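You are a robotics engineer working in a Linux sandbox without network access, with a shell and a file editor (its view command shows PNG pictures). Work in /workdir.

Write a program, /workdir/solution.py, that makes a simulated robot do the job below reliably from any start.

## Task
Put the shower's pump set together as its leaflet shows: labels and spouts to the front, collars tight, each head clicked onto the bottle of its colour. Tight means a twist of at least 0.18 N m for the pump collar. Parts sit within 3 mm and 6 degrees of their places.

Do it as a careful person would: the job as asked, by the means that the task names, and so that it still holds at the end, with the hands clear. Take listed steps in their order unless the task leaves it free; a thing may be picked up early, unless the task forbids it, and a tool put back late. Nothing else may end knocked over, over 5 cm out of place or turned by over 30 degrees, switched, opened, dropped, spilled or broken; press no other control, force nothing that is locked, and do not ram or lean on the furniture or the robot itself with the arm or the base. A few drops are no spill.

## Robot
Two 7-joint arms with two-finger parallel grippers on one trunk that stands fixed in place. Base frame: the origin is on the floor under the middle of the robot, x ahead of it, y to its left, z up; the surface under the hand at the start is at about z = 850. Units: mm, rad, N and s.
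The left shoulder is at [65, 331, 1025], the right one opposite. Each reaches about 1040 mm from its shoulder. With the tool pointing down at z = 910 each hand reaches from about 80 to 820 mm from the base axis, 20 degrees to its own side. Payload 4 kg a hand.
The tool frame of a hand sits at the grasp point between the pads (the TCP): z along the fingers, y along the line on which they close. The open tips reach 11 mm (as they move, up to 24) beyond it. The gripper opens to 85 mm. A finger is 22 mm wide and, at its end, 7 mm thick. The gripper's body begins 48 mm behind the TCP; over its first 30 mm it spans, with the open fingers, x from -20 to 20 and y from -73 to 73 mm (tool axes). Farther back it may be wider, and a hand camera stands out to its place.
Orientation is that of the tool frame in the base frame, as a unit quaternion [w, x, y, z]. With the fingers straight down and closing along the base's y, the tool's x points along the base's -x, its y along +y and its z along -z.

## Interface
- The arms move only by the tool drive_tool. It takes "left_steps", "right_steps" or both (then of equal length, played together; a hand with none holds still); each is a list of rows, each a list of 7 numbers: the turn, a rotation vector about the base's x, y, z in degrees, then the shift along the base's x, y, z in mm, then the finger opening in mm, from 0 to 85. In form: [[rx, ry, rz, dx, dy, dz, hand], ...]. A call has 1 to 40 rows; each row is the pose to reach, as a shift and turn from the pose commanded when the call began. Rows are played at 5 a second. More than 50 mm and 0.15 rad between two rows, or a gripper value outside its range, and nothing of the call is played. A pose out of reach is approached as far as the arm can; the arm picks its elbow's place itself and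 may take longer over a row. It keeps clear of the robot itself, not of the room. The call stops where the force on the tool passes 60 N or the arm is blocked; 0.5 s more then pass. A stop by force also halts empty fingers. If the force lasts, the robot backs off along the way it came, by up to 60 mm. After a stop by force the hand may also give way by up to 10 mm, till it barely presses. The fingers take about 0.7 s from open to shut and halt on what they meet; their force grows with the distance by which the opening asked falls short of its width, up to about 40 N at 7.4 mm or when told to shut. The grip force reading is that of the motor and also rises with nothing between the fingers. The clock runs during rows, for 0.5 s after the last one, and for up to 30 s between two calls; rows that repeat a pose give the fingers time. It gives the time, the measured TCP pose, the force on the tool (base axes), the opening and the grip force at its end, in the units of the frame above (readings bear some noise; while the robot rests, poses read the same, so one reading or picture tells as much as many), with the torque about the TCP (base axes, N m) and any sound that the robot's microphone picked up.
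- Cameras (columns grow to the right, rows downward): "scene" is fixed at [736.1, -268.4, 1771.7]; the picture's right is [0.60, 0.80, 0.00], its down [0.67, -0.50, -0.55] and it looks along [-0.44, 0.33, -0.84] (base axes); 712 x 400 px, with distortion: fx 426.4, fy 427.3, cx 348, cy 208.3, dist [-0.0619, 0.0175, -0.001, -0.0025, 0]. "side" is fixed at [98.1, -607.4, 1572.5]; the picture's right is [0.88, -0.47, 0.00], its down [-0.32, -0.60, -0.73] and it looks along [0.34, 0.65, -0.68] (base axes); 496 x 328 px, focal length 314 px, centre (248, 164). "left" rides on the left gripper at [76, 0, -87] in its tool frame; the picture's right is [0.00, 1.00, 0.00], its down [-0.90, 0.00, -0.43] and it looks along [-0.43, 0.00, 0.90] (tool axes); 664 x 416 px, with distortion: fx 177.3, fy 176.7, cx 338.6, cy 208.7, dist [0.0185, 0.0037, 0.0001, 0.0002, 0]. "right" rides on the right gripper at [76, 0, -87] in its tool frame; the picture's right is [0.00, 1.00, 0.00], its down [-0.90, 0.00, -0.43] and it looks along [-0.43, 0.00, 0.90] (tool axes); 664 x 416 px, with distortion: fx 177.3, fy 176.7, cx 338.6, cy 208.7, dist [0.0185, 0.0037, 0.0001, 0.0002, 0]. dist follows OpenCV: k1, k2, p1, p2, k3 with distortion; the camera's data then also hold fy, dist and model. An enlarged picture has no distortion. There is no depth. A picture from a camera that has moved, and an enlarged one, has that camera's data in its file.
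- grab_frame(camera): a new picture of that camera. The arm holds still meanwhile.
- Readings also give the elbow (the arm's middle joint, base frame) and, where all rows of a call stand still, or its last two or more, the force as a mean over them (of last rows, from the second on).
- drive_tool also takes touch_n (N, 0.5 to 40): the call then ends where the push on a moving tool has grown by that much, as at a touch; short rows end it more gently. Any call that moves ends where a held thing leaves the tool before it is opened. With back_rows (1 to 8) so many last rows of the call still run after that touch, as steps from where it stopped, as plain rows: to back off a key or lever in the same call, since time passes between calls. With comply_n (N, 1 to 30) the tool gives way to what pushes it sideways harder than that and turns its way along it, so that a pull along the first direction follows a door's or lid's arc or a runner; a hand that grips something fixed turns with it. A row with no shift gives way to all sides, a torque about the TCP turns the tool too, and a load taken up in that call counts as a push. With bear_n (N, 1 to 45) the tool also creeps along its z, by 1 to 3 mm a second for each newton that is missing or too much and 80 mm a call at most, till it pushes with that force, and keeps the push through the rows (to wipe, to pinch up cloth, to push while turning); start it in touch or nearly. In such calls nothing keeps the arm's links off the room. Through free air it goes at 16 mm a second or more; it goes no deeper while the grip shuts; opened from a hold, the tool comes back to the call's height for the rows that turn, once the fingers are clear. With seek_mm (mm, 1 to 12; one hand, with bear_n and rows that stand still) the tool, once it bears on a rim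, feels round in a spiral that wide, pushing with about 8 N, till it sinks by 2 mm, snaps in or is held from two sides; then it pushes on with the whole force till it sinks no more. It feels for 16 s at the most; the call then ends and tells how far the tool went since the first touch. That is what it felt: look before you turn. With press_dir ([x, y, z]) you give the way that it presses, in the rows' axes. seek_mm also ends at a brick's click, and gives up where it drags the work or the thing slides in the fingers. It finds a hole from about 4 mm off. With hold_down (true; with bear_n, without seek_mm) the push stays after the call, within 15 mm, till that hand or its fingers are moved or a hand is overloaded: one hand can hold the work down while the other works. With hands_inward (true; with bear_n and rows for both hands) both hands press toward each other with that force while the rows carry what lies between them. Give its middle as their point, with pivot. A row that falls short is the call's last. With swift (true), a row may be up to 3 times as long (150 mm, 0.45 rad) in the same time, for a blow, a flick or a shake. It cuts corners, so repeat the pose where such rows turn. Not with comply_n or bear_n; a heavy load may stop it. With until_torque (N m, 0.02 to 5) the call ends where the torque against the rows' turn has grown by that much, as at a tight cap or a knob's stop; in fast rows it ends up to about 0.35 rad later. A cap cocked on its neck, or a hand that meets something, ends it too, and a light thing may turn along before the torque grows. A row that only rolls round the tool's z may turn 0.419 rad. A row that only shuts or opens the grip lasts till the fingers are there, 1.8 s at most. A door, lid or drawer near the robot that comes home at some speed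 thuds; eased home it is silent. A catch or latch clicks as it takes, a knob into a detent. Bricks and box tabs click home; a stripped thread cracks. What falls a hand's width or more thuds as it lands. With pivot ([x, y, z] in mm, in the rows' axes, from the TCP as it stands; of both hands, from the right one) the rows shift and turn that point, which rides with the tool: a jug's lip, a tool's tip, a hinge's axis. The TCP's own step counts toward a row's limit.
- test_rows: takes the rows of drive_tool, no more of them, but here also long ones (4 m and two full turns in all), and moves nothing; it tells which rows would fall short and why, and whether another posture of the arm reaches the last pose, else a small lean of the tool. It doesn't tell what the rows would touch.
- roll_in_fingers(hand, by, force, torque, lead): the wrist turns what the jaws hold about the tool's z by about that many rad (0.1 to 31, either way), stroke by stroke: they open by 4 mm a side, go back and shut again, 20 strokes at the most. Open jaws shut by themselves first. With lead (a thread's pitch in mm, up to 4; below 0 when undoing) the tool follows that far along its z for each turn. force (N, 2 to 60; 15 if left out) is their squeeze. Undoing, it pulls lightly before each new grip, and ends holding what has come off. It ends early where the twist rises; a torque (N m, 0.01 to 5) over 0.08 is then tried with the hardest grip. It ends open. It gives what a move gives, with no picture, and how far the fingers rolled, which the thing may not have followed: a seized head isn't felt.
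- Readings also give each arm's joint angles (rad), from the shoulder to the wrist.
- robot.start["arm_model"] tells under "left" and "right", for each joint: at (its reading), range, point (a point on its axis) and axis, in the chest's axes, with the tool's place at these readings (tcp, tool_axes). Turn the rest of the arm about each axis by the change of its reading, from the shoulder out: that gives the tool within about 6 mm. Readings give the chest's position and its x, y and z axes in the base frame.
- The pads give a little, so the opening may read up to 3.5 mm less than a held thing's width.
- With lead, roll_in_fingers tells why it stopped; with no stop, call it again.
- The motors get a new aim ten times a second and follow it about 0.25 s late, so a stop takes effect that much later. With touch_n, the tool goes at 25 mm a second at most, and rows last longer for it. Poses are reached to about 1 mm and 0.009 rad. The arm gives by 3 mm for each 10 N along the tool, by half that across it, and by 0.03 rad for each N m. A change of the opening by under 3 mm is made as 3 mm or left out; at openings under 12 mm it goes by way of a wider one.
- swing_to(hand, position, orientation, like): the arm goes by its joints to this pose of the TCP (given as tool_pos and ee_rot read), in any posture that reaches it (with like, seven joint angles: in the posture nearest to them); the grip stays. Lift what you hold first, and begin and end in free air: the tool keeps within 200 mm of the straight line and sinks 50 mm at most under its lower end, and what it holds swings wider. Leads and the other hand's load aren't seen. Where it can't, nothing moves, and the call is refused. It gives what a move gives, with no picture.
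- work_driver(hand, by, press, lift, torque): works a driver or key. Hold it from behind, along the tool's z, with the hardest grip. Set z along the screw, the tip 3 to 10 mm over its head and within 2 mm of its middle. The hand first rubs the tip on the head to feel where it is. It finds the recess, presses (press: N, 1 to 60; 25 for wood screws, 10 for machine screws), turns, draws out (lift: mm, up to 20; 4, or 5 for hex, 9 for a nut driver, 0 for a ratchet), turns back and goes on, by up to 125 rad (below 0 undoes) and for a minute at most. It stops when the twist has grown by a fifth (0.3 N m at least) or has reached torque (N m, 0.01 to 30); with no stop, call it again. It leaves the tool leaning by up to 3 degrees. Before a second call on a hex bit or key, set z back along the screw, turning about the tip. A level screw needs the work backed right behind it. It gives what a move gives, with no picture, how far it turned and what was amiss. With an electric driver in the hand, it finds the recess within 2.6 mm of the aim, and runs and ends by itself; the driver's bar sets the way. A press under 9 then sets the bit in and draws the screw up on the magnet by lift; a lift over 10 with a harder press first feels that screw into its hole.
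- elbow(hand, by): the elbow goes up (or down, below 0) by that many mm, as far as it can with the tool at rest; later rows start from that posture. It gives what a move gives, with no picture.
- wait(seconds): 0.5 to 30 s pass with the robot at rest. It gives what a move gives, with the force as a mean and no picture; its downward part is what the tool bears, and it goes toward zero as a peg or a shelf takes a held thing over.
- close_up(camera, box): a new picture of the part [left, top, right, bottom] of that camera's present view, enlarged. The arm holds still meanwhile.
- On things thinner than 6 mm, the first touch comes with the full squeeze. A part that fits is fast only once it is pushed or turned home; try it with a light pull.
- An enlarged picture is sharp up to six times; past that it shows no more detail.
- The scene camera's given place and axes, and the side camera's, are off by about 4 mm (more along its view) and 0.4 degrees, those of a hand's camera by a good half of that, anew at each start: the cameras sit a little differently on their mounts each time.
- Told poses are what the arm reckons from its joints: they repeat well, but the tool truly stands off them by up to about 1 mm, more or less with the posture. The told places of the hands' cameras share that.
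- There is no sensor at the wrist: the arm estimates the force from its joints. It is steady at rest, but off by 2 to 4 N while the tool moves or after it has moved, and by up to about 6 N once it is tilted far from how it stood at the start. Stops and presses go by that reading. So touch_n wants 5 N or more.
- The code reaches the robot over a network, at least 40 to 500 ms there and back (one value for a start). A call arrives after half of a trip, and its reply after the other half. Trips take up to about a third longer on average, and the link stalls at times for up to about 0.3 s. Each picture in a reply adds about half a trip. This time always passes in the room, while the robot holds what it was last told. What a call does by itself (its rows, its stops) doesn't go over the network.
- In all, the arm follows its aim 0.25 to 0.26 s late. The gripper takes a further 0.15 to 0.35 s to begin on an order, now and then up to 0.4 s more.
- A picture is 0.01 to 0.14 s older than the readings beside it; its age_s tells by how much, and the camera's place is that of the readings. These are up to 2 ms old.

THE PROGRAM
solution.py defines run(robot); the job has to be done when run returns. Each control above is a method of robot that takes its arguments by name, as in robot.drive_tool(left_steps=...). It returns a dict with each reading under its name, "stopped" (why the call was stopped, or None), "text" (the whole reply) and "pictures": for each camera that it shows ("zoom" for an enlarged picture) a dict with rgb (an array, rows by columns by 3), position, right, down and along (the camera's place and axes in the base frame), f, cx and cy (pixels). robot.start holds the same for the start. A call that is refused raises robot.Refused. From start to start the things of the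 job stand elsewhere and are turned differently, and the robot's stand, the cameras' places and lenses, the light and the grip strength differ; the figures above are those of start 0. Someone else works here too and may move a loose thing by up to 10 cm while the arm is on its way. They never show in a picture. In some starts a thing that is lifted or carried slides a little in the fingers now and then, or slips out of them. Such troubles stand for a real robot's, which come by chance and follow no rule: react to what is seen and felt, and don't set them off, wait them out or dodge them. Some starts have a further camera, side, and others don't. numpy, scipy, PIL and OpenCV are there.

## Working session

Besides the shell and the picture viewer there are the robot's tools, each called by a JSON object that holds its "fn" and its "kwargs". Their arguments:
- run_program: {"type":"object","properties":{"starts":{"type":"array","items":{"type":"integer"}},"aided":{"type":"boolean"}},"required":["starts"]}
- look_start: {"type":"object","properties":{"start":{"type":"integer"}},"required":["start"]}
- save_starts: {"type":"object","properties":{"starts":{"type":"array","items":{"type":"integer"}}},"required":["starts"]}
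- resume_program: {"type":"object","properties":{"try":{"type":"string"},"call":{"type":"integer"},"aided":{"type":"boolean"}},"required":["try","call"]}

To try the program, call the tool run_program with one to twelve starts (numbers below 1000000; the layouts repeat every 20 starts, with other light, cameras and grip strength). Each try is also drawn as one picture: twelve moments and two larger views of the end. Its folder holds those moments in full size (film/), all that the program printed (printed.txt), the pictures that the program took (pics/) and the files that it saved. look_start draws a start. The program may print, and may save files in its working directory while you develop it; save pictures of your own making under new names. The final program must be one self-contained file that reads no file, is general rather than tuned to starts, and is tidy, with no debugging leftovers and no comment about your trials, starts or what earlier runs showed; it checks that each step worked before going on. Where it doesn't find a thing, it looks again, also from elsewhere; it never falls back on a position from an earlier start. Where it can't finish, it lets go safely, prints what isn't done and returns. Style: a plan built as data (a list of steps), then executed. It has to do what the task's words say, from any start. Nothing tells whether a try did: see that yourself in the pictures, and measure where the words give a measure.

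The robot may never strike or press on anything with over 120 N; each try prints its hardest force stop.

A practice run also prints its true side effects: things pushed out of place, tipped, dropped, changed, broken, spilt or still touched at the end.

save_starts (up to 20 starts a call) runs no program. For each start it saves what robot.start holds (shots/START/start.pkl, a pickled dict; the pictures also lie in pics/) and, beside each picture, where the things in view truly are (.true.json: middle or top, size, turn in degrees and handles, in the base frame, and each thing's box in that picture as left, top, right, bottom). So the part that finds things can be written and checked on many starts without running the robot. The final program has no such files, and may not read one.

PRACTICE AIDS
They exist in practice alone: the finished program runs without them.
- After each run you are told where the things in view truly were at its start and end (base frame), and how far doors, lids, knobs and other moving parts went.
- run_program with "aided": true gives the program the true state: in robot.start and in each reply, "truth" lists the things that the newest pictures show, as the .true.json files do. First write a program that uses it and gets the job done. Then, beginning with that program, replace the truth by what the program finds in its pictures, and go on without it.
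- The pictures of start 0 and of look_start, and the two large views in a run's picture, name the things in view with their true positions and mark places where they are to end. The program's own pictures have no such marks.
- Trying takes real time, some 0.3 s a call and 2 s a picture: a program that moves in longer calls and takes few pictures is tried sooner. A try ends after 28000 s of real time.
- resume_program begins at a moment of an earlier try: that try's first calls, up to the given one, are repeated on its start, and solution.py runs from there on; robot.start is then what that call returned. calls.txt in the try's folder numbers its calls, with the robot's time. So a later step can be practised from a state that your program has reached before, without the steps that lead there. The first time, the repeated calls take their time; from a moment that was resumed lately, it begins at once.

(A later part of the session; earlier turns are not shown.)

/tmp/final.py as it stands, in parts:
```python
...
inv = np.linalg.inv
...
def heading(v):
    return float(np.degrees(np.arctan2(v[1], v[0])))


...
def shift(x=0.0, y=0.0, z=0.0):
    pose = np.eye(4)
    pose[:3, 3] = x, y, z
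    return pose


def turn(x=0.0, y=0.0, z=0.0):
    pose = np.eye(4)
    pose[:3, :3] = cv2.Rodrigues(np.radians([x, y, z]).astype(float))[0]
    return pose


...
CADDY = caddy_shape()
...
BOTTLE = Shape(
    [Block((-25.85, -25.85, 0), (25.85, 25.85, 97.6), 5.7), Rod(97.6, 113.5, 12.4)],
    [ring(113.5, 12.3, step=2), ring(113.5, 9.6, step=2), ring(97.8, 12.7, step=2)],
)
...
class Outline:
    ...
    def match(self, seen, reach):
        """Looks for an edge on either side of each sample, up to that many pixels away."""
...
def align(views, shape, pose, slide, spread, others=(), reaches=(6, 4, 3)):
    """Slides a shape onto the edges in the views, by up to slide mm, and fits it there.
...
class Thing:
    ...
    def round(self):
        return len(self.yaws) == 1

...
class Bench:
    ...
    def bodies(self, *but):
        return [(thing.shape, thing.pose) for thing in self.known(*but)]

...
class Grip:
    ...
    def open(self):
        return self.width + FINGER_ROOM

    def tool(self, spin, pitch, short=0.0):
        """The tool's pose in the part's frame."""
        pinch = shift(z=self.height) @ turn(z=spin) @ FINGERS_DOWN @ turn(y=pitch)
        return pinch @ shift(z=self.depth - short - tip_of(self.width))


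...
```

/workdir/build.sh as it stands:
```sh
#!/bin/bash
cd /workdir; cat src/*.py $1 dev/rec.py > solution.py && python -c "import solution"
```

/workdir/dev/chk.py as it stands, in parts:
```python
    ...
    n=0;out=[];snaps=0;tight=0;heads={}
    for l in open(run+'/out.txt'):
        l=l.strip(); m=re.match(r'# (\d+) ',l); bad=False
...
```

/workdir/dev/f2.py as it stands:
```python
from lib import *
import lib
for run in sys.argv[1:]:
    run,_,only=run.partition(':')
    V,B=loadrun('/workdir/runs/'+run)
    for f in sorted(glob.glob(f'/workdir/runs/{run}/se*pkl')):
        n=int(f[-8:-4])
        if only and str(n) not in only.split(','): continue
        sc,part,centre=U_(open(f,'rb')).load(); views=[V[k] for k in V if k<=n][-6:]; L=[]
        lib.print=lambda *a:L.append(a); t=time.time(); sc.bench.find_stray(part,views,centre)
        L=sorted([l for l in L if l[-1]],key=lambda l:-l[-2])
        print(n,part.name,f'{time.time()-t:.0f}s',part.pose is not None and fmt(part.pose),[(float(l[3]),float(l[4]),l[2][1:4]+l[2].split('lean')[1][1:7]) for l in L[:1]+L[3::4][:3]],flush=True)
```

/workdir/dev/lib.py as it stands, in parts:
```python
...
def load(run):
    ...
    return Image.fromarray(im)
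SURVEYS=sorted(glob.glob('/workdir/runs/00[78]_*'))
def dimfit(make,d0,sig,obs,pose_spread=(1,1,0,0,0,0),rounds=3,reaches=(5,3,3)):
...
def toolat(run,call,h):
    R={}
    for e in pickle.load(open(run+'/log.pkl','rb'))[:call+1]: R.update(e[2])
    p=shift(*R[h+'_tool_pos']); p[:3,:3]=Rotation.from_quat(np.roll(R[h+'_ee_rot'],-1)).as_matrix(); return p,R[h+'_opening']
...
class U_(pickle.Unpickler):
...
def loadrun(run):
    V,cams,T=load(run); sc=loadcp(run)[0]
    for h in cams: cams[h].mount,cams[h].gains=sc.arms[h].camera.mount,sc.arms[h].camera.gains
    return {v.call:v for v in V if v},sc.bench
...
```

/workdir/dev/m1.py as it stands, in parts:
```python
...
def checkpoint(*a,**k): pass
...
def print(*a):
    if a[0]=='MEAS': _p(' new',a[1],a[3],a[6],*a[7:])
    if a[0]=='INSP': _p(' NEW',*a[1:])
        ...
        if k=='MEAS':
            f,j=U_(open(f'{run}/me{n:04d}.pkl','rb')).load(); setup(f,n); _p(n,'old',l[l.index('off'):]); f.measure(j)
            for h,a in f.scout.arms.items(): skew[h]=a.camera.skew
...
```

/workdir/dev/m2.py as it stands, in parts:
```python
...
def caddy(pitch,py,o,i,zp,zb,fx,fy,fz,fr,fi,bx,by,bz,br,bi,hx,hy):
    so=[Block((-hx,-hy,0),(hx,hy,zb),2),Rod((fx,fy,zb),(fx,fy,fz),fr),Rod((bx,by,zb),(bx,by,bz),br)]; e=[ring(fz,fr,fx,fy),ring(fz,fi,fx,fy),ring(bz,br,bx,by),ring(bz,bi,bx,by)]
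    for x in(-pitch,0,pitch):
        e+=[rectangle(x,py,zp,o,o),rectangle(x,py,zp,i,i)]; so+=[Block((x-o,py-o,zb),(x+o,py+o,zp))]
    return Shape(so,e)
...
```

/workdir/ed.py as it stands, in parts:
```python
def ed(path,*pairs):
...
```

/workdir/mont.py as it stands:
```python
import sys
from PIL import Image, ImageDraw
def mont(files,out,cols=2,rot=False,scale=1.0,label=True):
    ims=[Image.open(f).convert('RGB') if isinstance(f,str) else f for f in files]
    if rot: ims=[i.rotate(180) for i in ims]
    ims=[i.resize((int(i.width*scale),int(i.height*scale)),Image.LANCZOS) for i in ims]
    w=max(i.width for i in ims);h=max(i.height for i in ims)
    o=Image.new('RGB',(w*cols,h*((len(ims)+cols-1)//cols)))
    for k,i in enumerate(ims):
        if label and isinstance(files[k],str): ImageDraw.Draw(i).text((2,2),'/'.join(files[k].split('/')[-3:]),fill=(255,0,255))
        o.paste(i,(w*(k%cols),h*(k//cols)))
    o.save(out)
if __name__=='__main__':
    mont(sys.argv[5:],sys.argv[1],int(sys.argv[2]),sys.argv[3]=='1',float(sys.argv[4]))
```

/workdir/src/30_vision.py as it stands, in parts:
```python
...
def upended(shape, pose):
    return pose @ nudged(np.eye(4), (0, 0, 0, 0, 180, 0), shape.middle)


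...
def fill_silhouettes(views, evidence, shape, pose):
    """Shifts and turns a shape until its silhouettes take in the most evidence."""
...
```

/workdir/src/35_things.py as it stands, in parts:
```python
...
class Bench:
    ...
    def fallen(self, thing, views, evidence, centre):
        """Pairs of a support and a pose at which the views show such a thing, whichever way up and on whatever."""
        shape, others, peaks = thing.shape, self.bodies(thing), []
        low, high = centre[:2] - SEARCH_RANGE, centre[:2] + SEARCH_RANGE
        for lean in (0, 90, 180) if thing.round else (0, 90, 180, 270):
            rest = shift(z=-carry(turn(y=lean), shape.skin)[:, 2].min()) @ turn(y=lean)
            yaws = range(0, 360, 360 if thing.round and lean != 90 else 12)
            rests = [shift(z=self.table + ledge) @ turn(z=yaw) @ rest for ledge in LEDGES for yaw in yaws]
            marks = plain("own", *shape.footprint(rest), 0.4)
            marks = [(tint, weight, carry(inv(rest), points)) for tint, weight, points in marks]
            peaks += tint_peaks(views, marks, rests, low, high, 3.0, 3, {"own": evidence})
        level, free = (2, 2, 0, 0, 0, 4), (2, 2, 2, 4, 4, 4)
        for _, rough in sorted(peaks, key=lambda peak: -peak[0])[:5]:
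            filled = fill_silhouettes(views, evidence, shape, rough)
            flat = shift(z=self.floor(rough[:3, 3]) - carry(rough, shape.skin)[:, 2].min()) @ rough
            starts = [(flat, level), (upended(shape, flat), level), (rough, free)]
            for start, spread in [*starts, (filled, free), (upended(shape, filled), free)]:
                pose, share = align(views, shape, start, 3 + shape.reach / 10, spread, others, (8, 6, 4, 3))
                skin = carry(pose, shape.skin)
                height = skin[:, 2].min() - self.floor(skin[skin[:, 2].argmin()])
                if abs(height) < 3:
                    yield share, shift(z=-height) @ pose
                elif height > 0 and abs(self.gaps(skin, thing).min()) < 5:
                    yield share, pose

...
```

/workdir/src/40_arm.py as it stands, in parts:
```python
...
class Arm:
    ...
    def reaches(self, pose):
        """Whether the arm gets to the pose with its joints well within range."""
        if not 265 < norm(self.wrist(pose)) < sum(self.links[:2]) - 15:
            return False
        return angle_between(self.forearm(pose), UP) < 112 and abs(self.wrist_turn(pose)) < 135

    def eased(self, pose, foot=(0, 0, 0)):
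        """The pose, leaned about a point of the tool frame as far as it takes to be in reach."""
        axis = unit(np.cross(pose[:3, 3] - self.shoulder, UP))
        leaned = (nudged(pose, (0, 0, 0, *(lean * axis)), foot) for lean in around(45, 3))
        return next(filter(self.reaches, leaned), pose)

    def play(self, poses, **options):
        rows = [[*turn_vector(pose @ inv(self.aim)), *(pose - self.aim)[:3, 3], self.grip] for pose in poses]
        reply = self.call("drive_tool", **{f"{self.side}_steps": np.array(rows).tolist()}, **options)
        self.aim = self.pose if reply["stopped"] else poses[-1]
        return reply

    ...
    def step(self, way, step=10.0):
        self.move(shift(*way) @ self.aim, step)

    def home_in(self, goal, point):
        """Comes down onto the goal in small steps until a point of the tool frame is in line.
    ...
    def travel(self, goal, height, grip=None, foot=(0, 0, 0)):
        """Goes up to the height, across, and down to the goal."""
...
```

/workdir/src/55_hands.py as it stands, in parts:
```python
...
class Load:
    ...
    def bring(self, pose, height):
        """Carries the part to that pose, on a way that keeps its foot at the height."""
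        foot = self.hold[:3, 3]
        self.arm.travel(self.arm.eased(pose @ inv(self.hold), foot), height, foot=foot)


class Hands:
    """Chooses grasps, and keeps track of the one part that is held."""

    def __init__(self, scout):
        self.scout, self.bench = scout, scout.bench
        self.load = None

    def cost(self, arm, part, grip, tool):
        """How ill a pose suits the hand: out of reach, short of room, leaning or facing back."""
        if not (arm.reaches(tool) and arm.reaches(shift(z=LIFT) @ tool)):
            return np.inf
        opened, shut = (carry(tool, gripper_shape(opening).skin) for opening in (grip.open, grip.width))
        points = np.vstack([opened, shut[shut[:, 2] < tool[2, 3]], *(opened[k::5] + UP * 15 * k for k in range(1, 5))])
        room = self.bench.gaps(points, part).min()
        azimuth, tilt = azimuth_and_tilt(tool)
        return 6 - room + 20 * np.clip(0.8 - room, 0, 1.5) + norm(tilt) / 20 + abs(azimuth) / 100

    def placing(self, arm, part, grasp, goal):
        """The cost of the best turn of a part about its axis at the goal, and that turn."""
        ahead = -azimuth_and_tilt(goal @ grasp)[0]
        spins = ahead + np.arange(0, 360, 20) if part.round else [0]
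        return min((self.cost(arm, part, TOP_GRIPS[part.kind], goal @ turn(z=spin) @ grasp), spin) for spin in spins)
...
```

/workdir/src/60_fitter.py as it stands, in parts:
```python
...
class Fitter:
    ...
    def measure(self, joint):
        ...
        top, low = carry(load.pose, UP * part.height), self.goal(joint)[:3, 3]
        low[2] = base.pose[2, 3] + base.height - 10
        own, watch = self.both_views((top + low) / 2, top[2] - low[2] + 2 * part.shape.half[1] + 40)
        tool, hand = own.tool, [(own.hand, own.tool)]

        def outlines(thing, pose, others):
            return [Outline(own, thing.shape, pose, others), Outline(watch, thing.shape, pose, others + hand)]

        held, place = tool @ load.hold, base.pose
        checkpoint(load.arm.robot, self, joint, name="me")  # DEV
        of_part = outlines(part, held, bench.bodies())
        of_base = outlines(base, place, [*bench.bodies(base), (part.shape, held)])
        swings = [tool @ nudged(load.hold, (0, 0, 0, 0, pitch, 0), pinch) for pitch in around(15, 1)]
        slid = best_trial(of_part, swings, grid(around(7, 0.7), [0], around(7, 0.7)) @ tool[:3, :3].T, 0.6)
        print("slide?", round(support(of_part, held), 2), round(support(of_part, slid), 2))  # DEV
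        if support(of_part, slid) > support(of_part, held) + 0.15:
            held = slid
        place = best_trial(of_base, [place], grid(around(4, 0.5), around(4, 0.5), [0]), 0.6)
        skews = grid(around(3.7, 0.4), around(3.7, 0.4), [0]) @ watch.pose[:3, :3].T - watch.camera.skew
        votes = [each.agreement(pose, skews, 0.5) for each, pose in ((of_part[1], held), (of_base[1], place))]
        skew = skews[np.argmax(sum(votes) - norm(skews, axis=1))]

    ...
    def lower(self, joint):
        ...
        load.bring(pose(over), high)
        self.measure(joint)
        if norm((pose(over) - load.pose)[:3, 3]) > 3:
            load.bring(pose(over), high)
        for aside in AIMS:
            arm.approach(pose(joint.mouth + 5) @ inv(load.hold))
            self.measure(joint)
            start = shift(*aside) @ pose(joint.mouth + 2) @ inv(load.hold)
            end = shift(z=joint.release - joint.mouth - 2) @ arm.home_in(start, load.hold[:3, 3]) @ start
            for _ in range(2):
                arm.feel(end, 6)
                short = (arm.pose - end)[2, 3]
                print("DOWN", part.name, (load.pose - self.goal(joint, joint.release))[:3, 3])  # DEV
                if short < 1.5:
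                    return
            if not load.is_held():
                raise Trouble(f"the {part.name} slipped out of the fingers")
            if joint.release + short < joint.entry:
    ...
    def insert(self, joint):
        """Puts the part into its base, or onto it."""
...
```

View /workdir/v/a.png

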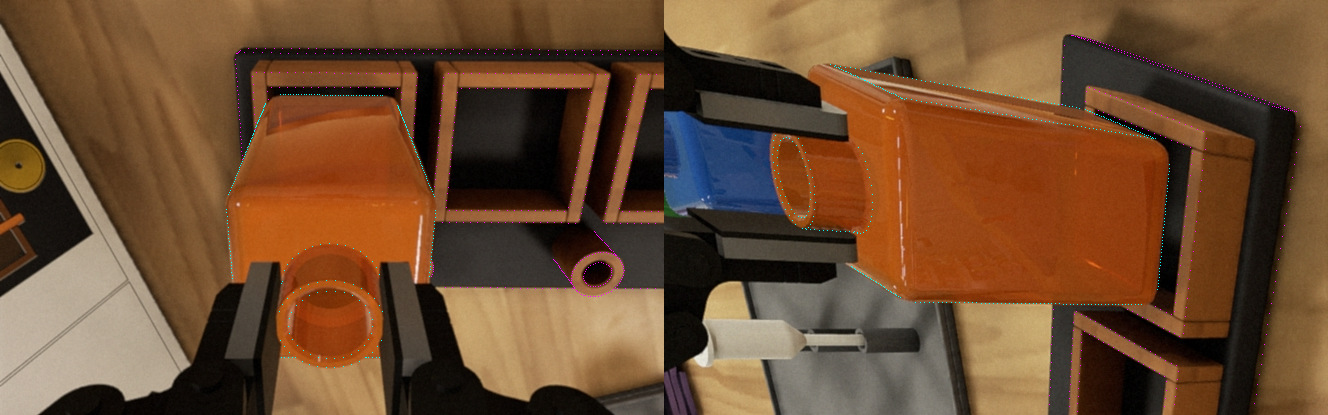

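```bash
cd /workdir/dev; cat > b1.py <<'EOF'
# held bottle relative to its pocket, per view, against the outcome
from lib import *
import re
for run in sys.argv[1:]:
  for run in sorted(glob.glob('/workdir/runs/'+run+'*')):
    ev=[];n=0;last=None;k=0
    for l in open(run+'/out.txt'):
        m=re.match(r'   # (\d+) ',l)
        if m: n=int(m[1])
        elif l.startswith('grasp'): g=l.split('yaw')[-1].strip(); k=0
        elif re.match(r'MEAS \w+ bottle',l): last=n
        elif re.match(r'DOWN \w+ bottle',l):
            d=np.array(l[l.index('[')+1:l.index(']')].split(),float)
            if ev and ev[-1][0]==last: ev[-1][2]=d[2]<5
            else: ev.append([last,d,d[2]<5,g,k,n]); k+=1
    if not ev: continue
    V,_=loadrun(run)
    for n,d,ok,g,k,nd in ev:
        if k>1 and not ok: continue
        f,j=U_(open(f'{run}/me{n:04d}.pkl','rb')).load(); L=f.hands.load; own,watch=V[n-1],V[n]; B=f.bench
        held=own.tool@L.hold; out=[]
        for v in (own,watch):
            hand=[] if v is own else [(own.hand,own.tool)]
            c,s=align([v],CADDY,B.caddy.pose,3,(2,2,.3,.2,.2,2),[*B.bodies(B.caddy),(BOTTLE,held)]+hand)
            h,s2=align([v],BOTTLE,held,3,(2,2,.5,1,1,4),B.bodies()+hand)
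            out+=[heading((inv(held)@h)[:,0]),heading((inv(B.caddy.pose)@c)[:,0])]
        T,_=toolat(run,nd,L.arm.side); e=inv(B.caddy.pose)@T@L.hold
        print(run[-11:],n,L.part.name[:3],k,'OK  ' if ok else 'FAIL','g',g,'hand,caddy own/watch',np.round(out,1),'told yaw %.1f'%heading(e[:,0]),'rel %.1f %.1f'%(out[0]-out[1]+heading(e[:,0]),out[2]-out[3]+heading(e[:,0])),d[:2],flush=True)
EOF
(python b1.py 033 034 > b1a.txt 2>&1 &) ; python b1.py 035 > b1b.txt 2>&1; sleep 5; cat b1a.txt b1b.txt | sed 's/hand,caddy own.watch//; s/_start/:/'
```

```text
033:20 70 ora 0 OK   g 90.0  [ 0.4 -0.1  0.1 -0.1] told yaw -0.6 rel -0.1 -0.4 [ 0.31 -0.2 ]
033:20 90 gre 0 FAIL g 90.0  [ 0.6  0.1  1.9 -0. ] told yaw -1.7 rel -1.1 0.2 [ 0.57 -0.62]
033:20 99 gre 1 FAIL g 90.0  [-1.2  0.1 -0.4 -0. ] told yaw -0.7 rel -2.0 -1.1 [0.61 0.03]
033:20 138 gre 5 OK   g 90.0  [-2.3  0.  -1.3 -0. ] told yaw 1.7 rel -0.7 0.4 [-0.34 -0.08]
033:20 160 blu 0 OK   g 90.0  [ 0.3  0.1  0.4 -0. ] told yaw -0.3 rel -0.1 0.1 [0.11 0.26]
033:23 71 ora 0 OK   g 30.0  [ 0.1  0.   0.5 -0. ] told yaw -0.2 rel -0.1 0.3 [-0.05 -0.13]
033:23 91 gre 0 OK   g 75.0  [-0.   0.   0.4 -0. ] told yaw 0.1 rel 0.1 0.5 [0.27 0.33]
033:23 114 blu 0 OK   g 45.0  [0.4 0.  0.7 0.1] told yaw -0.1 rel 0.3 0.6 [0.22 0.17]
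033:25 69 ora 0 OK   g 105.0  [-0.8  0.  -0.8  0.2] told yaw 0.7 rel -0.2 -0.3 [-0.3  -0.36]
033:25 92 gre 0 OK   g 90.0  [-0.2 -0.1 -0.5  0.1] told yaw 0.5 rel 0.3 -0.2 [-0.25  0.52]
033:25 116 blu 0 OK   g 90.0  [-0.7  0.  -1.1  0.1] told yaw 1.4 rel 0.6 0.2 [0.53 0.05]
033:27 70 ora 0 FAIL g 0.0  [-0.2 -0.1 -0.1  0.1] told yaw 0.6 rel 0.4 0.4 [ 0.04 -0.13]
033:27 78 ora 1 OK   g 0.0  [-0.1 -0.1 -0.2  0.1] told yaw -0.2 rel -0.2 -0.4 [-0.17  0.18]
033:27 101 gre 0 OK   g 0.0  [-0.  -0.  -0.2  0.2] told yaw 0.2 rel 0.2 -0.2 [-0.03 -0.22]
033:27 125 blu 0 OK   g -45.0  [-0.3  0.  -0.1  0.3] told yaw 0.7 rel 0.4 0.2 [-0.67  0.39]
034:28 74 ora 0 FAIL g -165.0  [-0.3  0.  -0.6 -0. ] told yaw -0.1 rel -0.4 -0.7 [ 0.42 -0.07]
034:28 227 gre 0 OK   g 105.0  [-0.4  0.  -0.1 -0.2] told yaw 0.0 rel -0.4 0.1 [ 0.22 -0.48]
034:28 247 blu 0 FAIL g 105.0  [-0.2  0.  -0.2 -0.3] told yaw 0.0 rel -0.2 0.2 [ 0.45 -0.23]
034:28 254 blu 1 OK   g 105.0  [-0.3  0.1 -1.3 -0.2] told yaw 0.0 rel -0.4 -1.0 [-0.09  0.18]
034:30 68 ora 0 OK   g 150.0  [ 0.2  0.1 -0.4 -0.3] told yaw -0.1 rel 0.0 -0.2 [-0.01 -0.27]
034:30 88 gre 0 OK   g 120.0  [ 0.2  0.1 -0.3 -0.3] told yaw 0.1 rel 0.1 0.1 [-0.24 -0.73]
034:30 109 blu 0 OK   g 105.0  [-0.1  0.   0.1 -0.6] told yaw 0.1 rel -0.1 0.8 [-0.19  0.24]
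034:31 69 ora 0 OK   g -165.0  [-0.2 -0.1  0.9  0.4] told yaw -0.2 rel -0.4 0.3 [0.08 0.07]
034:31 93 gre 0 OK   g 105.0  [-0.5 -0.   0.7  0.1] told yaw 0.3 rel -0.2 1.0 [-0.41  0.85]
034:31 114 blu 0 OK   g -165.0  [ 0.2  0.   0.9 -0. ] told yaw -0.1 rel 0.0 0.8 [ 0.35 -0.31]
034:32 69 ora 0 OK   g 90.0  [-0.  -0.  -1.  -0.1] told yaw -0.1 rel -0.1 -1.0 [ 0.07 -0.3 ]
034:32 90 gre 0 OK   g 90.0  [-0.1  0.   2.  -0. ] told yaw 0.1 rel 0.0 2.1 [-0.43  0.19]
034:32 111 blu 0 OK   g 90.0  [-0.   0.1 -0.1  0. ] told yaw -0.1 rel -0.2 -0.2 [0.15 0.51]
034:33 73 ora 0 OK   g -60.0  [ 0.2 -0.   0.1  0. ] told yaw 0.0 rel 0.2 0.1 [-0.31 -0.1 ]
034:33 94 gre 0 OK   g 0.0  [ 0.3  0.1  0.2 -0. ] told yaw -0.2 rel 0.1 0.1 [ 0.17 -0.36]
034:33 121 blu 0 FAIL g -60.0  [ 0.1 -0.1  0.1 -0.2] told yaw -0.3 rel 0.0 0.1 [ 0.39 -0.37]
034:33 130 blu 1 OK   g -60.0  [ 0.1  0.   0.2 -0. ] told yaw 0.0 rel 0.1 0.3 [0.23 0.67]
035:22 70 ora 0 OK   g 45.0  [ 0.2  0.   0.4 -0.1] told yaw 0.1 rel 0.3 0.7 [ 0.66 -0.54]
035:22 93 gre 0 OK   g 30.0  [-0.   0.   0.2 -0.1] told yaw -0.0 rel -0.1 0.3 [-0.27  0.58]
035:22 113 blu 0 OK   g 60.0  [-0.4  0.1 -0.3 -0.1] told yaw 0.1 rel -0.4 -0.1 [-0.45  0.  ]
035:34 68 ora 0 OK   g 90.0  [-0.   0.1 -0.5 -0.1] told yaw 0.1 rel -0.1 -0.4 [0.37 0.13]
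035:34 131 gre 0 OK   g 75.0  [ 0.5  0.2  0.5 -0. ] told yaw 0.1 rel 0.4 0.6 [-0.14  0.18]
035:34 151 blu 0 FAIL g 90.0  [ 3.5  0.   3.4 -0.1] told yaw 0.1 rel 3.5 3.5 [0.3  0.18]
035:34 158 blu 1 FAIL g 90.0  [ 3.5  0.1  3.2 -0.1] told yaw 0.2 rel 3.6 3.5 [0.68 0.11]
035:34 231 blu 0 OK   g 75.0  [ 0.2  0.1  0.3 -0.1] told yaw -0.1 rel -0.0 0.3 [0.27 0.26]
035:35 68 ora 0 OK   g -30.0  [0.2 0.1 0.1 0. ] told yaw 0.1 rel 0.1 0.1 [0.59 0.14]
035:35 90 gre 0 OK   g -30.0  [ 0.1  0.   0.4 -0. ] told yaw 0.3 rel 0.4 0.8 [ 0.08 -0.18]
035:35 112 blu 0 OK   g -75.0  [-0.1 -0.1  0.5 -0. ] told yaw 0.1 rel -0.0 0.6 [-0.08  0.24]
035:37 73 ora 0 OK   g 105.0  [-0.5  0.2 -0.2  0.1] told yaw 0.3 rel -0.4 -0.1 [-0.1   0.08]
035:37 96 gre 0 OK   g -165.0  [ 0.  -0.  -0.4 -0. ] told yaw 0.1 rel 0.2 -0.3 [0.01 0.06]
035:37 117 blu 0 OK   g -165.0  [-0.1  0.1 -0.4  0. ] told yaw -0.1 rel -0.2 -0.5 [0.24 0.3 ]
035:38 69 ora 0 OK   g 90.0  [-0.2 -0.  -0.9  0.1] told yaw 0.0 rel -0.2 -1.0 [-0.08 -0.25]
035:38 93 gre 0 OK   g 60.0  [-0.1  0.   0.7  0.1] told yaw -0.1 rel -0.3 0.5 [-0.  0.]
035:38 114 blu 0 OK   g 90.0  [ 0.1 -0.  -0.4  0.2] told yaw -0.2 rel -0.0 -0.7 [0.81 0.09]
035:46 70 ora 0 OK   g 105.0  [-0.4  0.  -0.7 -0.2] told yaw 0.3 rel -0.2 -0.2 [-0.12 -0.2 ]
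035:46 94 gre 0 FAIL g 105.0  [-0.2  0.  -0.4 -0. ] told yaw 0.2 rel -0.0 -0.2 [0.15 0.06]
035:46 105 gre 1 FAIL g 105.0  [-0.4  0.  -1.  -0.1] told yaw -0.4 rel -0.8 -1.3 [ 0.07 -0.24]
035:46 175 gre 0 OK   g 150.0  [ 0.3  0.  -0.1 -0.1] told yaw -0.0 rel 0.2 -0.1 [ 0.07 -0.51]
035:46 195 blu 0 OK   g 105.0  [-0.3 -0.1 -0.2 -0.1] told yaw -0.0 rel -0.3 -0.2 [ 0.68 -0.62]
035:48 68 ora 0 FAIL g 90.0  [-0.1 -0.1  0.2  0.1] told yaw -0.3 rel -0.4 -0.2 [ 0.22 -0.29]
035:48 75 ora 1 FAIL g 90.0  [ 0.2 -0.   0.   0. ] told yaw 0.1 rel 0.3 0.1 [-0.33  0.04]
035:48 112 ora 5 OK   g 90.0  [ 0.3 -0.   0.4  0.1] told yaw -0.1 rel 0.1 0.2 [-0.73 -0.61]
035:48 137 gre 0 FAIL g -165.0  [ 0.1 -0.1  1.1 -0.1] told yaw -0.1 rel 0.1 1.0 [0.17 0.81]
035:48 148 gre 1 FAIL g -165.0  [ 0.3 -0.   1.  -0. ] told yaw -0.0 rel 0.3 0.9 [-0.31  0.22]
035:48 183 gre 5 OK   g -165.0  [0.6 0.  1.1 0. ] told yaw -0.0 rel 0.6 1.1 [-0.26 -0.8 ]
035:48 204 blu 0 FAIL g 105.0  [-0.   0.1  0.3 -0.2] told yaw 0.2 rel 0.1 0.7 [ 0.39 -0.65]
035:48 211 blu 1 FAIL g 105.0  [-0.1  0.   0.2 -0.2] told yaw -0.2 rel -0.4 0.2 [-0.22 -0.01]
035:48 290 blu 0 FAIL g 135.0  [-0.   0.   0.5 -0.1] told yaw 0.1 rel 0.1 0.8 [-0.24  0.46]
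035:48 298 blu 1 OK   g 135.0  [-0.5 -0.   0.  -0.1] told yaw -0.1 rel -0.6 0.1 [-0.2  -0.38]
035:56 72 ora 0 OK   g 105.0  [-0.5 -0.  -1.9  0.1] told yaw 0.1 rel -0.4 -1.9 [ 0.09 -0.3 ]
035:56 94 gre 0 OK   g 120.0  [-0.  -0.1  0.2 -0. ] told yaw 0.0 rel 0.1 0.2 [0.05 0.06]
035:56 114 blu 0 OK   g 105.0  [-0.3  0.   0.8 -0.2] told yaw -0.1 rel -0.4 0.9 [-0.05  0.28]
035:59 73 ora 0 OK   g -75.0  [-0.2  0.1 -0.1 -0.1] told yaw 0.1 rel -0.2 0.0 [0.36 0.68]
035:59 94 gre 0 OK   g 0.0  [-0.2  0.1 -0.6 -0. ] told yaw 0.2 rel -0.0 -0.3 [-0.25  0.49]
035:59 114 blu 0 FAIL g 60.0  [-2.7  0.  -4.5 -0.3] told yaw -0.2 rel -3.0 -4.4 [-0.03 -0.29]
035:59 122 blu 1 FAIL g 60.0  [-2.9  0.1 -2.7 -0.3] told yaw 0.3 rel -2.6 -2.1 [-0.39  0.58]
035:59 201 blu 0 OK   g 0.0  [ 0.1  0.  -0.1 -0.3] told yaw -0.2 rel -0.1 -0.1 [-0.2  -0.16]
```

```bash
cd /workdir; grep -nE "^(slide|MEAS)" runs/035_start34/out.txt | sed -n 9,14p | cut -c1-170; sed -n 138,244p runs/035_start59/out.txt | grep -E "^(slide|MEAS)" | cut -c1-170; sed -n 232,244p runs/035_start59/out.txt | cut -c1-170; sed -n 250,330p src/30_vision.py | grep -n -A22 "^def best_trial"
```

```text
217:slide? 0.67 0.68
218:MEAS blue bottle hold [-0.23 -0.1   0.44] [-0.31 -0.31  0.  ] base [-0.22 -0.49 -0.38] off [ 0.6  -0.08  0.51] [0.7  0.69 0.89 0.84]
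222:slide? 0.57 0.63
223:MEAS blue bottle hold [ 0.03 -0.69  0.26] [0.17 0.44 0.  ] base [0.03 0.56 0.17] off [ 0.33 -0.5  -0.45] [0.72 0.6  0.83 0.8 ]
234:slide? 0.63 0.64
235:MEAS blue bottle hold [ 0.07 -0.24 -0.38] [-0.04  0.11 -0.  ] base [-0.03  0.04  0.06] off [ 0.34 -0.39 -0.46] [0.72 0.59 0.85 0.81]
slide? 0.65 0.65
MEAS blue bottle hold [-0.01  0.02 -0.19] [ 0.37 -0.26  0.  ] base [ 0.73 -0.78 -0.16] off [ 0.38  0.85 -0.32] [0.76 0.64 0.89 0.86]
slide? 0.62 0.62
MEAS blue bottle hold [-0.5  -0.48  0.13] [-0.29  0.09  0.  ] base [-0.1   0.51 -0.21] off [ 0.53 -0.95  0.53] [0.7  0.55 0.86 0.85]
slide? 0.59 0.63
MEAS blue bottle hold [ 0.07 -0.17 -0.53] [-0.1   0.16 -0.  ] base [ 0.1  -0.39 -0.04] off [ 0.4  -0.9   0.55] [0.73 0.54 0.86 0.85]
slide? 0.54 0.62
MEAS blue bottle hold [-0.07  0.38  0.69] [0.63 0.7  0.  ] base [ 0.06 -0.02 -0.25] off [ 0.34 -0.23  0.4 ] [0.69 0.54 0.84 0.84]
slide? 0.61 0.62
MEAS blue bottle hold [-0.02 -0.07 -0.09] [ 0.25 -0.11  0.  ] base [-0.26  0.1  -0.17] off [ 0.64 -0.22  0.17] [0.66 0.54 0.86 0.85]
slide? 0.51 0.58
MEAS blue bottle hold [ 0.08 -0.03 -0.4 ] [ 0.58  0.26 -0.  ] base [-0.02 -0.03 -0.34] off [0.76 0.31 0.08] [0.69 0.51 0.84 0.86]
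slide? 0.43 0.49
MEAS blue bottle hold [ 0.09 -0.26 -0.11] [0.25 0.04 0.  ] base [ 0.18  0.16 -0.12] off [ 0.57 -0.09  0.01] [0.58 0.4  0.84 0.87]
DOWN blue bottle [-0.34 -0.51 23.26]
   # 168 drive l {'touch_n': 6} t 266.9 [399.2, 95.1, 1016.5] F [-0.6, -1.2, 0.1] Tz 0.12 op 24.1 17.8 j7 -1.773 stopped in row 4 (left hand): touch
DOWN blue bottle [ 0.16 -0.51 23.26]
   # 169 drive l  t 268.8 [399.5, 95.1, 1131.3] F [-0.5, -0.3, -1.3] Tz 0.04 op 24.1 18.0 j7 -1.78 
   # 170 drive l  t 272.3 [432.2, 203.2, 1130.5] F [-0.3, -1.3, 0.8] Tz -0.01 op 24.1 18.1 j7 0.211 
   # 171 drive l  t 274.1 [432.4, 203.3, 1024.9] F [0.7, 0.8, -1.1] Tz 0.0 op 24.1 16.7 j7 0.225 
   # 172 drive l {'touch_n': 6} t 281.2 [432.6, 203.3, 980.4] F [0.6, 0.1, 0.1] Tz 0.0 op 24.1 17.7 j7 0.229 
   # 173 drive l  t 282.8 [432.7, 203.5, 979.8] F [0.9, 1.0, 0.2] Tz -0.03 op 34.1 0.0 j7 0.229 
   # 174 drive l  t 284.9 [432.5, 203.5, 1024.9] F [1.2, 0.8, 0.5] Tz -0.01 op 34.1 0.0 j7 0.225 
   # 175 drive l  t 286.0 [432.3, 203.5, 1032.4] F [-1.9, 1.0, -1.4] Tz -0.01 op 34.1 0.1 j7 0.223 
to insert the blue bottle: the blue bottle did not go in
STEP insert the blue bottle [real 352 cpu 44]
   # 176 drive l  t 287.2 [432.3, 203.7, 1070.8] F [0.1, 0.2, -1.7] Tz 0.0 op 34.1 0.1 j7 0.222 
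33:def best_trial(outlines, poses, shifts, slack):
34-    """Of all the poses with all the shifts, the one whose outlines lie best on edges."""
35-    votes = np.zeros((len(poses), len(shifts))) - 1e-3 * norm(shifts, axis=1)
36-    for outline in outlines:
37-        votes += [outline.agreement(pose, shifts, slack) for pose in poses]
38-    pose, offset = np.unravel_index(votes.argmax(), votes.shape)
39-    return shift(*shifts[offset]) @ poses[pose]
40-
41-
42-def align(views, shape, pose, slide, spread, others=(), reaches=(6, 4, 3)):
43-    """Slides a shape onto the edges in the views, by up to slide mm, and fits it there.
44-
45-    Gives the pose and its support; spread is as for fit, in the base frame's axes.
46-    """
47-    outlines = outlines_of(views, shape, pose, others)
48-    if not outlines:
49-        return pose, 0.0
50-    step = max(0.5, slide / 6)
51-    trials = [nudged(pose, (0, 0, 0, 0, 0, yaw), shape.middle) for yaw in around(2 * spread[5], 1.0)]
52-    pose = best_trial(outlines, trials, grid(around(slide, step), around(slide, step), [0]), step)
53-    eyes = np.array([inv(outline.view.pose) for outline in outlines])
54-    change = fit(outlines, lambda change: eyes @ nudged(pose, change, shape.middle), spread, reaches)
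55-    pose = nudged(pose, change, shape.middle)
```

```bash
cd /workdir; cp -r src old/src_f; cat ed.py; cat > /tmp/e.py <<'EOF'
import sys; sys.path.insert(0,'/workdir')
from ed import ed
ed('src/55_hands.py',
('''        self.arm.travel(self.arm.eased(pose @ inv(self.hold), foot), height, foot=foot)
''','''        self.arm.travel(self.arm.eased(pose @ inv(self.hold), foot), height, foot=foot)

    def note_turn(self, view):
        """Sets the hold right if the hand's own camera shows that the part has turned about its axis."""
        held = view.tool @ self.hold
        seen, share = align([view], self.part.shape, held, 3, (2, 2, 0.5, 1, 1, 6))
        yaw = heading((inv(held) @ seen)[:, 0])
        print("turned", round(yaw, 1), round(share, 2))  # DEV
        if share > 0.6 and abs(yaw) > 0.7:
            self.hold = self.hold @ turn(z=yaw)

    def lead_in(self, start):
        """From just over its pocket, dips a corner of the bottle in and lets two walls guide it upright."""

        def pose(corner, aside, drop, tilt):
            x, y = corner
            lean = shift(aside * x, aside * y, -drop) @ turn(-tilt * y, tilt * x)
            return start @ self.hold @ lean @ inv(self.hold)

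        corner = max(itertools.product((1, -1), (1, -1)), key=lambda corner: self.arm.reaches(pose(corner, 0, 0, 5)))
        stations = [(0, 0, 0), (-2.5, -4, 5), (-2.5, 1, 5), (2.5, 1, 5), (2.5, 7, 0), (0, 10, 0)]
        way = np.vstack([np.linspace(a, b, 6)[1:] for a, b in zip(stations, stations[1:])])
        self.arm.play([pose(corner, *station) for station in way], touch_n=10)
'''))
ed('src/60_fitter.py',
('''        held, place = tool @ load.hold, base.pose
        checkpoint(load.arm.robot, self, joint, name="me")  # DEV
''','''        checkpoint(load.arm.robot, self, joint, name="me")  # DEV
        if part.kind == "bottle":
            load.note_turn(own)
        held, place = tool @ load.hold, base.pose
'''),
('''            end = shift(z=joint.release - joint.mouth - 2) @ arm.home_in(start, load.hold[:3, 3]) @ start
''','''            start = arm.home_in(start, load.hold[:3, 3]) @ start
            end = shift(z=joint.release - joint.mouth - 2) @ start
            if part.kind == "bottle":
                load.lead_in(start)
'''))
EOF
python /tmp/e.py; cat > dev/only.py <<'EOF'

_restore0 = None
_carry = carry_out
def carry_out(fitter, step):
    if step.joint.part.endswith("bottle"): _carry(fitter, step)
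EOF
./build.sh dev/only.py; echo '["035_start48", 55]' > dev/resume.json
```

```text
def ed(path,*pairs):
    path='/workdir/'+path; s=open(path).read()
    for p in pairs:
        if len(p)==2:
            assert s.count(p[0])==1,(s.count(p[0]),p[0]); s=s.replace(*p)
        else:
            a=s.index(p[0]); b=s.index(p[1],a+1) if p[1] else len(s); s=s[:a]+p[2]+s[b:]
    open(path,'w').write(s)
```

{"fn": "resume_program", "kwargs": {"try": "035_start48", "call": 55}}

```text
start 48: the program ran to its end; ended at 239 s after 69 calls; force stops 0; side effects: none; picture: runs/036_start48/film.png
truly, at the start (base frame, mm): shower caddy base middle [378.0, -8.0, 872.0], turned 162.0 degrees; pump barrel middle [401.0, 199.0, 910.0], turned -90.0 degrees; pump spring middle [503.0, -405.0, 866.0], turned 161.0 degrees; pump piston middle [379.0, -398.0, 877.0], turned 42.0 degrees; empty shampoo bottle middle [482.0, 290.0, 912.0], turned -90.0 degrees; pump barrel middle [400.0, 261.0, 910.0], turned -90.0 degrees; pump spring middle [293.0, -364.0, 866.0], turned -59.0 degrees; pump piston middle [379.0, -269.0, 877.0], turned 83.0 degrees; empty conditioner bottle middle [482.0, 376.0, 912.0], turned -90.0 degrees; pump barrel middle [401.0, 325.0, 910.0], turned -90.0 degrees; pump spring middle [533.0, -257.0, 861.0], turned 78.0 degrees; pump piston middle [335.0, -285.0, 877.0], turned -44.0 degrees; empty body wash bottle middle [482.0, 204.0, 912.0], turned -90.0 degrees; refill funnel middle [304.0, 193.0, 883.0], turned 0.0 degrees; bottle brush middle [322.0, 310.0, 908.0], turned -90.0 degrees; pump collar middle [414.0, -220.0, 865.0], turned -90.0 degrees
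truly, at the end (base frame, mm): shower caddy base middle [378.0, -8.0, 872.0], turned 162.0 degrees; pump barrel middle [401.0, 199.0, 910.0], turned -90.0 degrees; pump spring middle [503.0, -405.0, 866.0], turned 161.0 degrees; pump piston middle [379.0, -398.0, 877.0], turned 42.0 degrees; empty shampoo bottle middle [443.0, -55.0, 925.0], turned 162.0 degrees; pump barrel middle [400.0, 261.0, 910.0], turned -90.0 degrees; pump spring middle [293.0, -364.0, 866.0], turned -59.0 degrees; pump piston middle [379.0, -269.0, 877.0], turned 83.0 degrees; empty conditioner bottle middle [370.0, -32.0, 925.0], turned 161.0 degrees; pump barrel middle [401.0, 325.0, 910.0], turned -90.0 degrees; pump spring middle [533.0, -257.0, 861.0], turned 78.0 degrees; pump piston middle [335.0, -285.0, 877.0], turned -44.0 degrees; empty body wash bottle middle [298.0, -7.0, 925.0], turned 161.0 degrees; refill funnel middle [304.0, 193.0, 883.0], turned 0.0 degrees; bottle brush middle [322.0, 310.0, 908.0], turned -90.0 degrees; pump collar middle [414.0, -220.0, 865.0], turned -90.0 degrees
```

```bash
cd /workdir; grep -E "turned|touch_n': (10|6)|DOWN|INSP" runs/036_start48/out.txt | cut -c1-190; ls runs/035_start34/cp0[01]* runs/035_start59/cp0[01]* runs/035_start46/cp00*
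```

```text
turned 0.1 0.85
turned 0.1 0.8
   # 19 drive l {'touch_n': 10} t 133.5 [442.0, -54.1, 1010.3] F [0.6, 0.7, -3.3] Tz -0.12 op 24.7 22.1 j7 1.288 
   # 20 drive l {'touch_n': 6} t 136.7 [441.8, -54.3, 993.8] F [0.2, 2.1, -1.9] Tz 0.01 op 24.7 22.5 j7 1.3 
DOWN orange bottle [ 0.04  0.95 -0.05]
INSP orange bottle [-0.93  0.17  0.18] lean [0.14 0.03] yaw -0.1 0.82
turned -0.1 0.85
turned -0.1 0.85
   # 41 drive l {'touch_n': 10} t 179.5 [368.8, -31.9, 1010.5] F [-1.3, -1.4, -1.8] Tz 0.02 op 24.0 17.9 j7 0.984 
   # 42 drive l {'touch_n': 6} t 182.6 [369.0, -31.4, 994.6] F [-0.7, 0.6, 0.2] Tz 0.0 op 24.0 18.2 j7 0.988 
DOWN green bottle [-0.09 -0.11  0.24]
INSP green bottle [ 0.44 -0.2  -0.71] lean [-0.23 -0.39] yaw -1.3 0.81
turned -0.6 0.85
turned 0.0 0.84
   # 62 drive l {'touch_n': 10} t 224.0 [297.4, -7.9, 1010.2] F [-1.7, 0.9, -0.1] Tz -0.15 op 24.0 18.4 j7 0.862 
   # 63 drive l {'touch_n': 6} t 227.1 [297.3, -6.8, 994.6] F [-1.7, 1.1, -0.8] Tz -0.09 op 24.0 18.4 j7 0.867 
DOWN blue bottle [-0.41  0.13  0.51]
INSP blue bottle [-0.3   0.27 -0.41] lean [ 0.28 -0.12] yaw -0.7 0.84
runs/035_start34/cp0055.pkl
runs/035_start34/cp0078.pkl
runs/035_start34/cp0138.pkl
runs/035_start46/cp0057.pkl
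runs/035_start46/cp0081.pkl
runs/035_start59/cp0060.pkl
runs/035_start59/cp0081.pkl
runs/035_start59/cp0101.pkl
```

```bash
cd /workdir; cp dev/only.py /tmp/only2.py; echo 'AIMS = ((1.5, -1.5), (-1.5, 1.5), (0, 0))' >> /tmp/only2.py; ./build.sh /tmp/only2.py; echo '["035_start59", 60]' > dev/resume.json
```

```text
(no output)
```

{"fn": "resume_program", "kwargs": {"try": "035_start59", "call": 60}}

```text
start 59: the program ran to its end; ended at 238 s after 74 calls; force stops 0; side effects: none; picture: runs/037_start59/film.png
truly, at the start (base frame, mm): shower caddy base middle [327.0, 61.0, 872.0], turned 9.0 degrees; pump barrel middle [351.0, 199.0, 910.0], turned -90.0 degrees; pump spring middle [275.0, -297.0, 866.0], turned 46.0 degrees; pump piston middle [380.0, -387.0, 877.0], turned 27.0 degrees; empty shampoo bottle middle [414.0, 278.0, 912.0], turned 109.0 degrees; pump barrel middle [350.0, 261.0, 910.0], turned -90.0 degrees; pump spring middle [234.0, -172.0, 861.0], turned -178.0 degrees; pump piston middle [216.0, -291.0, 872.0], turned 161.0 degrees; empty conditioner bottle middle [432.0, 376.0, 912.0], turned -90.0 degrees; pump barrel middle [351.0, 325.0, 910.0], turned -90.0 degrees; pump spring middle [465.0, -215.0, 866.0], turned -159.0 degrees; pump piston middle [319.0, -297.0, 877.0], turned 147.0 degrees; empty body wash bottle middle [432.0, 204.0, 912.0], turned -90.0 degrees; refill funnel middle [285.0, 195.0, 883.0], turned 8.0 degrees; bottle brush middle [272.0, 310.0, 908.0], turned -90.0 degrees; pump collar middle [364.0, -220.0, 865.0], turned -90.0 degrees
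truly, at the end (base frame, mm): shower caddy base middle [327.0, 61.0, 872.0], turned 9.0 degrees; pump barrel middle [351.0, 199.0, 910.0], turned -90.0 degrees; pump spring middle [275.0, -297.0, 866.0], turned 46.0 degrees; pump piston middle [380.0, -387.0, 877.0], turned 27.0 degrees; empty shampoo bottle middle [248.0, 73.0, 925.0], turned 8.0 degrees; pump barrel middle [350.0, 261.0, 910.0], turned -90.0 degrees; pump spring middle [234.0, -172.0, 861.0], turned -178.0 degrees; pump piston middle [216.0, -291.0, 872.0], turned 161.0 degrees; empty conditioner bottle middle [323.0, 84.0, 925.0], turned 9.0 degrees; pump barrel middle [351.0, 325.0, 910.0], turned -90.0 degrees; pump spring middle [465.0, -215.0, 866.0], turned -159.0 degrees; pump piston middle [319.0, -297.0, 877.0], turned 147.0 degrees; empty body wash bottle middle [399.0, 96.0, 925.0], turned 8.0 degrees; refill funnel middle [285.0, 195.0, 883.0], turned 8.0 degrees; bottle brush middle [272.0, 310.0, 908.0], turned -90.0 degrees; pump collar middle [364.0, -220.0, 865.0], turned -90.0 degrees
```

```bash
cd /workdir; grep -E "turned|touch_n': (10|6)|DOWN|INSP" runs/037_start59/out.txt | cut -c1-190; sed -n 250,282p src/30_vision.py; cat dev/f3.py
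```

```text
turned -0.2 0.86
turned -0.2 0.88
   # 19 drive l {'touch_n': 10} t 136.0 [249.3, 70.9, 1010.3] F [0.5, 1.6, 0.6] Tz 0.07 op 24.1 18.2 j7 0.223 
   # 20 drive l {'touch_n': 6} t 139.1 [249.5, 71.2, 994.5] F [-0.9, 1.8, 1.3] Tz 0.09 op 23.7 17.6 j7 0.246 
DOWN orange bottle [ 2.08 -1.03  0.39]
INSP orange bottle [ 0.04 -0.17 -0.03] lean [-0.29 -0.16] yaw -1.0 0.8
turned -0.1 0.85
turned -0.1 0.73
   # 43 drive l {'touch_n': 10} t 179.9 [324.6, 83.1, 1012.1] F [0.4, 2.9, 0.7] Tz -0.02 op 23.7 18.2 j7 -0.819 
   # 44 drive l {'touch_n': 6} t 183.0 [324.5, 83.5, 997.0] F [-0.5, 0.8, -0.3] Tz 0.04 op 23.7 18.5 j7 -0.806 
DOWN green bottle [ 1.66 -0.82  0.1 ]
INSP green bottle [-0.36 -0.52 -0.01] lean [ 0.1  -0.14] yaw 0.1 0.82
turned -2.0 0.85
turned -2.4 0.82
   # 67 drive l {'touch_n': 10} t 224.3 [399.7, 94.1, 1008.5] F [-0.8, 0.8, -1.0] Tz -0.04 op 23.7 16.8 j7 -1.15 
   # 68 drive l {'touch_n': 6} t 227.4 [399.3, 94.3, 993.3] F [1.1, 1.3, 1.2] Tz -0.01 op 23.7 16.6 j7 -1.134 
DOWN blue bottle [ 0.67 -1.35 -0.11]
INSP blue bottle [ 0.42 -0.47  0.03] lean [-0.05 -0.29] yaw -0.6 0.76
        mask = view.silhouette(shape, pose)
        if area := cv2.countNonZero(mask) / view.scale(middle) ** 2:
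            sums += cv2.mean(weights, mask)[0] * area, area
    return sums


def fill_silhouettes(views, evidence, shape, pose):
    """Shifts and turns a shape until its silhouettes take in the most evidence."""

    def lack(change):
        return -coverage(views, evidence, shape, nudged(pose, change, shape.middle))[0]

    change = np.zeros(6)
    for size in (1.0, 0.4):
        simplex = change + size * np.vstack([np.zeros(6), np.diag([5, 5, 5, 15, 15, 15])])
        change = minimize(lack, change, method="Nelder-Mead", options={"initial_simplex": simplex, "maxfev": 150}).x
    return nudged(pose, change, shape.middle)


def balance(camera, views, points):
    """Sets the camera's white balance by the trays, which are most of what is grey at these points."""
    pixels = [view.project(points) for view in views]
    colours = np.vstack([sample(view.rgb, p[view.frames(p)]) for view, p in zip(views, pixels)]) + 1.0
    saturation = 1 - colours.min(1) / colours.max(1)
    grey = saturation < np.mean(np.percentile(saturation, (15, 70)))
    camera.gains = np.float32(TRAY_GREY / np.median(colours[grey], 0))


def outlines_of(views, shape, pose, others=()):
    return [outline for view in views if (outline := Outline(view, shape, pose, others)).count]


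def best_trial(outlines, poses, shifts, slack):
from lib import *
run='034_start28'; V,B=loadrun('/workdir/runs/'+run); n=int(sys.argv[1])
sc,part,centre=U_(open(f'/workdir/runs/{run}/se{n:04d}.pkl','rb')).load(); views=[V[k] for k in V if k<=n][-6:]; b=sc.bench
ev=[b.evidence(part,v,centre) for v in views]; sh=part.shape
T=shift(518,-92,894)@turn(z=-20)@turn(y=110)@shift(z=-56.75); best=[]
for l in range(-15,25,5):
    for yw in(-10,-5,0,5):
        p,s=align(views,sh,nudged(T@nudged(np.eye(4),(0,0,0,0,l,0),sh.middle),(0,0,0,0,0,yw),sh.middle),9,(4,4,4,4,4,4),b.bodies(part),(12,8,6,4,3)); best.append((s,l,p))
s,l,T=max(best,key=lambda x:x[0]); print(fmt(T),carry(T,sh.middle),s,coverage(views,ev,sh,T))
ims=[draw(v,[(sh,T)],300) for v in views]
import copy
for v,e in zip(views,ev):
    w=copy.copy(v); w.rgb=np.uint8(np.dstack([e*120+128]*3)); ims.append(draw(w,[(sh,T)],300))
k=[0,2,3,5]; out=np.vstack([np.hstack([np.array(ims[i+o]) for i in k]) for o in(0,6)]); Image.fromarray(out).save('/workdir/v/a.png')
```

```bash
cd /workdir; cat > /tmp/e.py <<'EOF'
import sys; sys.path.insert(0,'/workdir')
from ed import ed
ed('src/30_vision.py',
('''    change = np.zeros(6)
    for size in (1.0, 0.4):
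        simplex = change + size * np.vstack([np.zeros(6), np.diag([5, 5, 5, 15, 15, 15])])
''','''    change, steps = np.zeros(6), np.repeat([max(5, shape.reach / 4), 15], 3)
    for size in (1.0, -0.7, 0.3):
        simplex = change + size * np.vstack([np.zeros(6), np.diag(steps)])
'''))
ed('src/35_things.py',
('''            filled = fill_silhouettes(views, evidence, shape, rough)
''','''            filled = fill_silhouettes(views, evidence, shape, rough)
            flipped = fill_silhouettes(views, evidence, shape, upended(shape, filled))
'''),
('''(filled, free), (upended(shape, filled), free)]''','''(filled, free), (flipped, free)]'''))
EOF
ls runs/02[4569]*/se*pkl runs/035*/se*pkl | sed 's/runs.//; s/.pkl//' | tr '\n' ' '; cd dev; (timeout 550 python f2.py 024_start* 025_start* > /dev/null 2>&1; true); ls ../runs | grep -E "^02[4569]"
```

```text
024_start2/se0170 024_start2/se0247 024_start2/se0532 024_start2/se0550 024_start2/se0570 024_start2/se0649 024_start2/se0667 025_start4/se0118 025_start4/se0127 025_start4/se0136 025_start4/se0246 025_start4/se0264 025_start4/se0351 025_start4/se0430 025_start4/se0443 025_start4/se0546 025_start4/se0642 025_start4/se0703 026_start9/se0123 026_start9/se0159 026_start9/se0243 026_start9/se0281 026_start9/se0290 026_start9/se0327 026_start9/se0363 026_start9/se0401 026_start9/se0437 026_start9/se0446 026_start9/se0510 026_start9/se0547 026_start9/se0564 026_start9/se0582 026_start9/se0599 026_start9/se0613 026_start9/se0662 026_start9/se0672 026_start9/se0689 026_start9/se0706 026_start9/se0723 026_start9/se0740 026_start9/se0757 026_start9/se0767 026_start9/se0792 026_start9/se0828 026_start9/se0866 026_start9/se0903 026_start9/se0939 026_start9/se0977 026_start9/se1045 026_start9/se1083 026_start9/se1120 026_start9/se1157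 026_start9/se1194 026_start9/se1231 029_start1/se0176 029_start1/se0379 029_start1/se0532 029_start1/se0596 035_start34/se0096 035_start34/se0116 035_start34/se0216 035_start34/se0520 035_start35/se0352 035_start46/se0160 035_start48/se0274 035_start48/se0413 035_start59/se0185 035_start59/se0335 035_start59/se0350 035_start59/se0598 024_start2
025_start4
026_start9
029_start1
```

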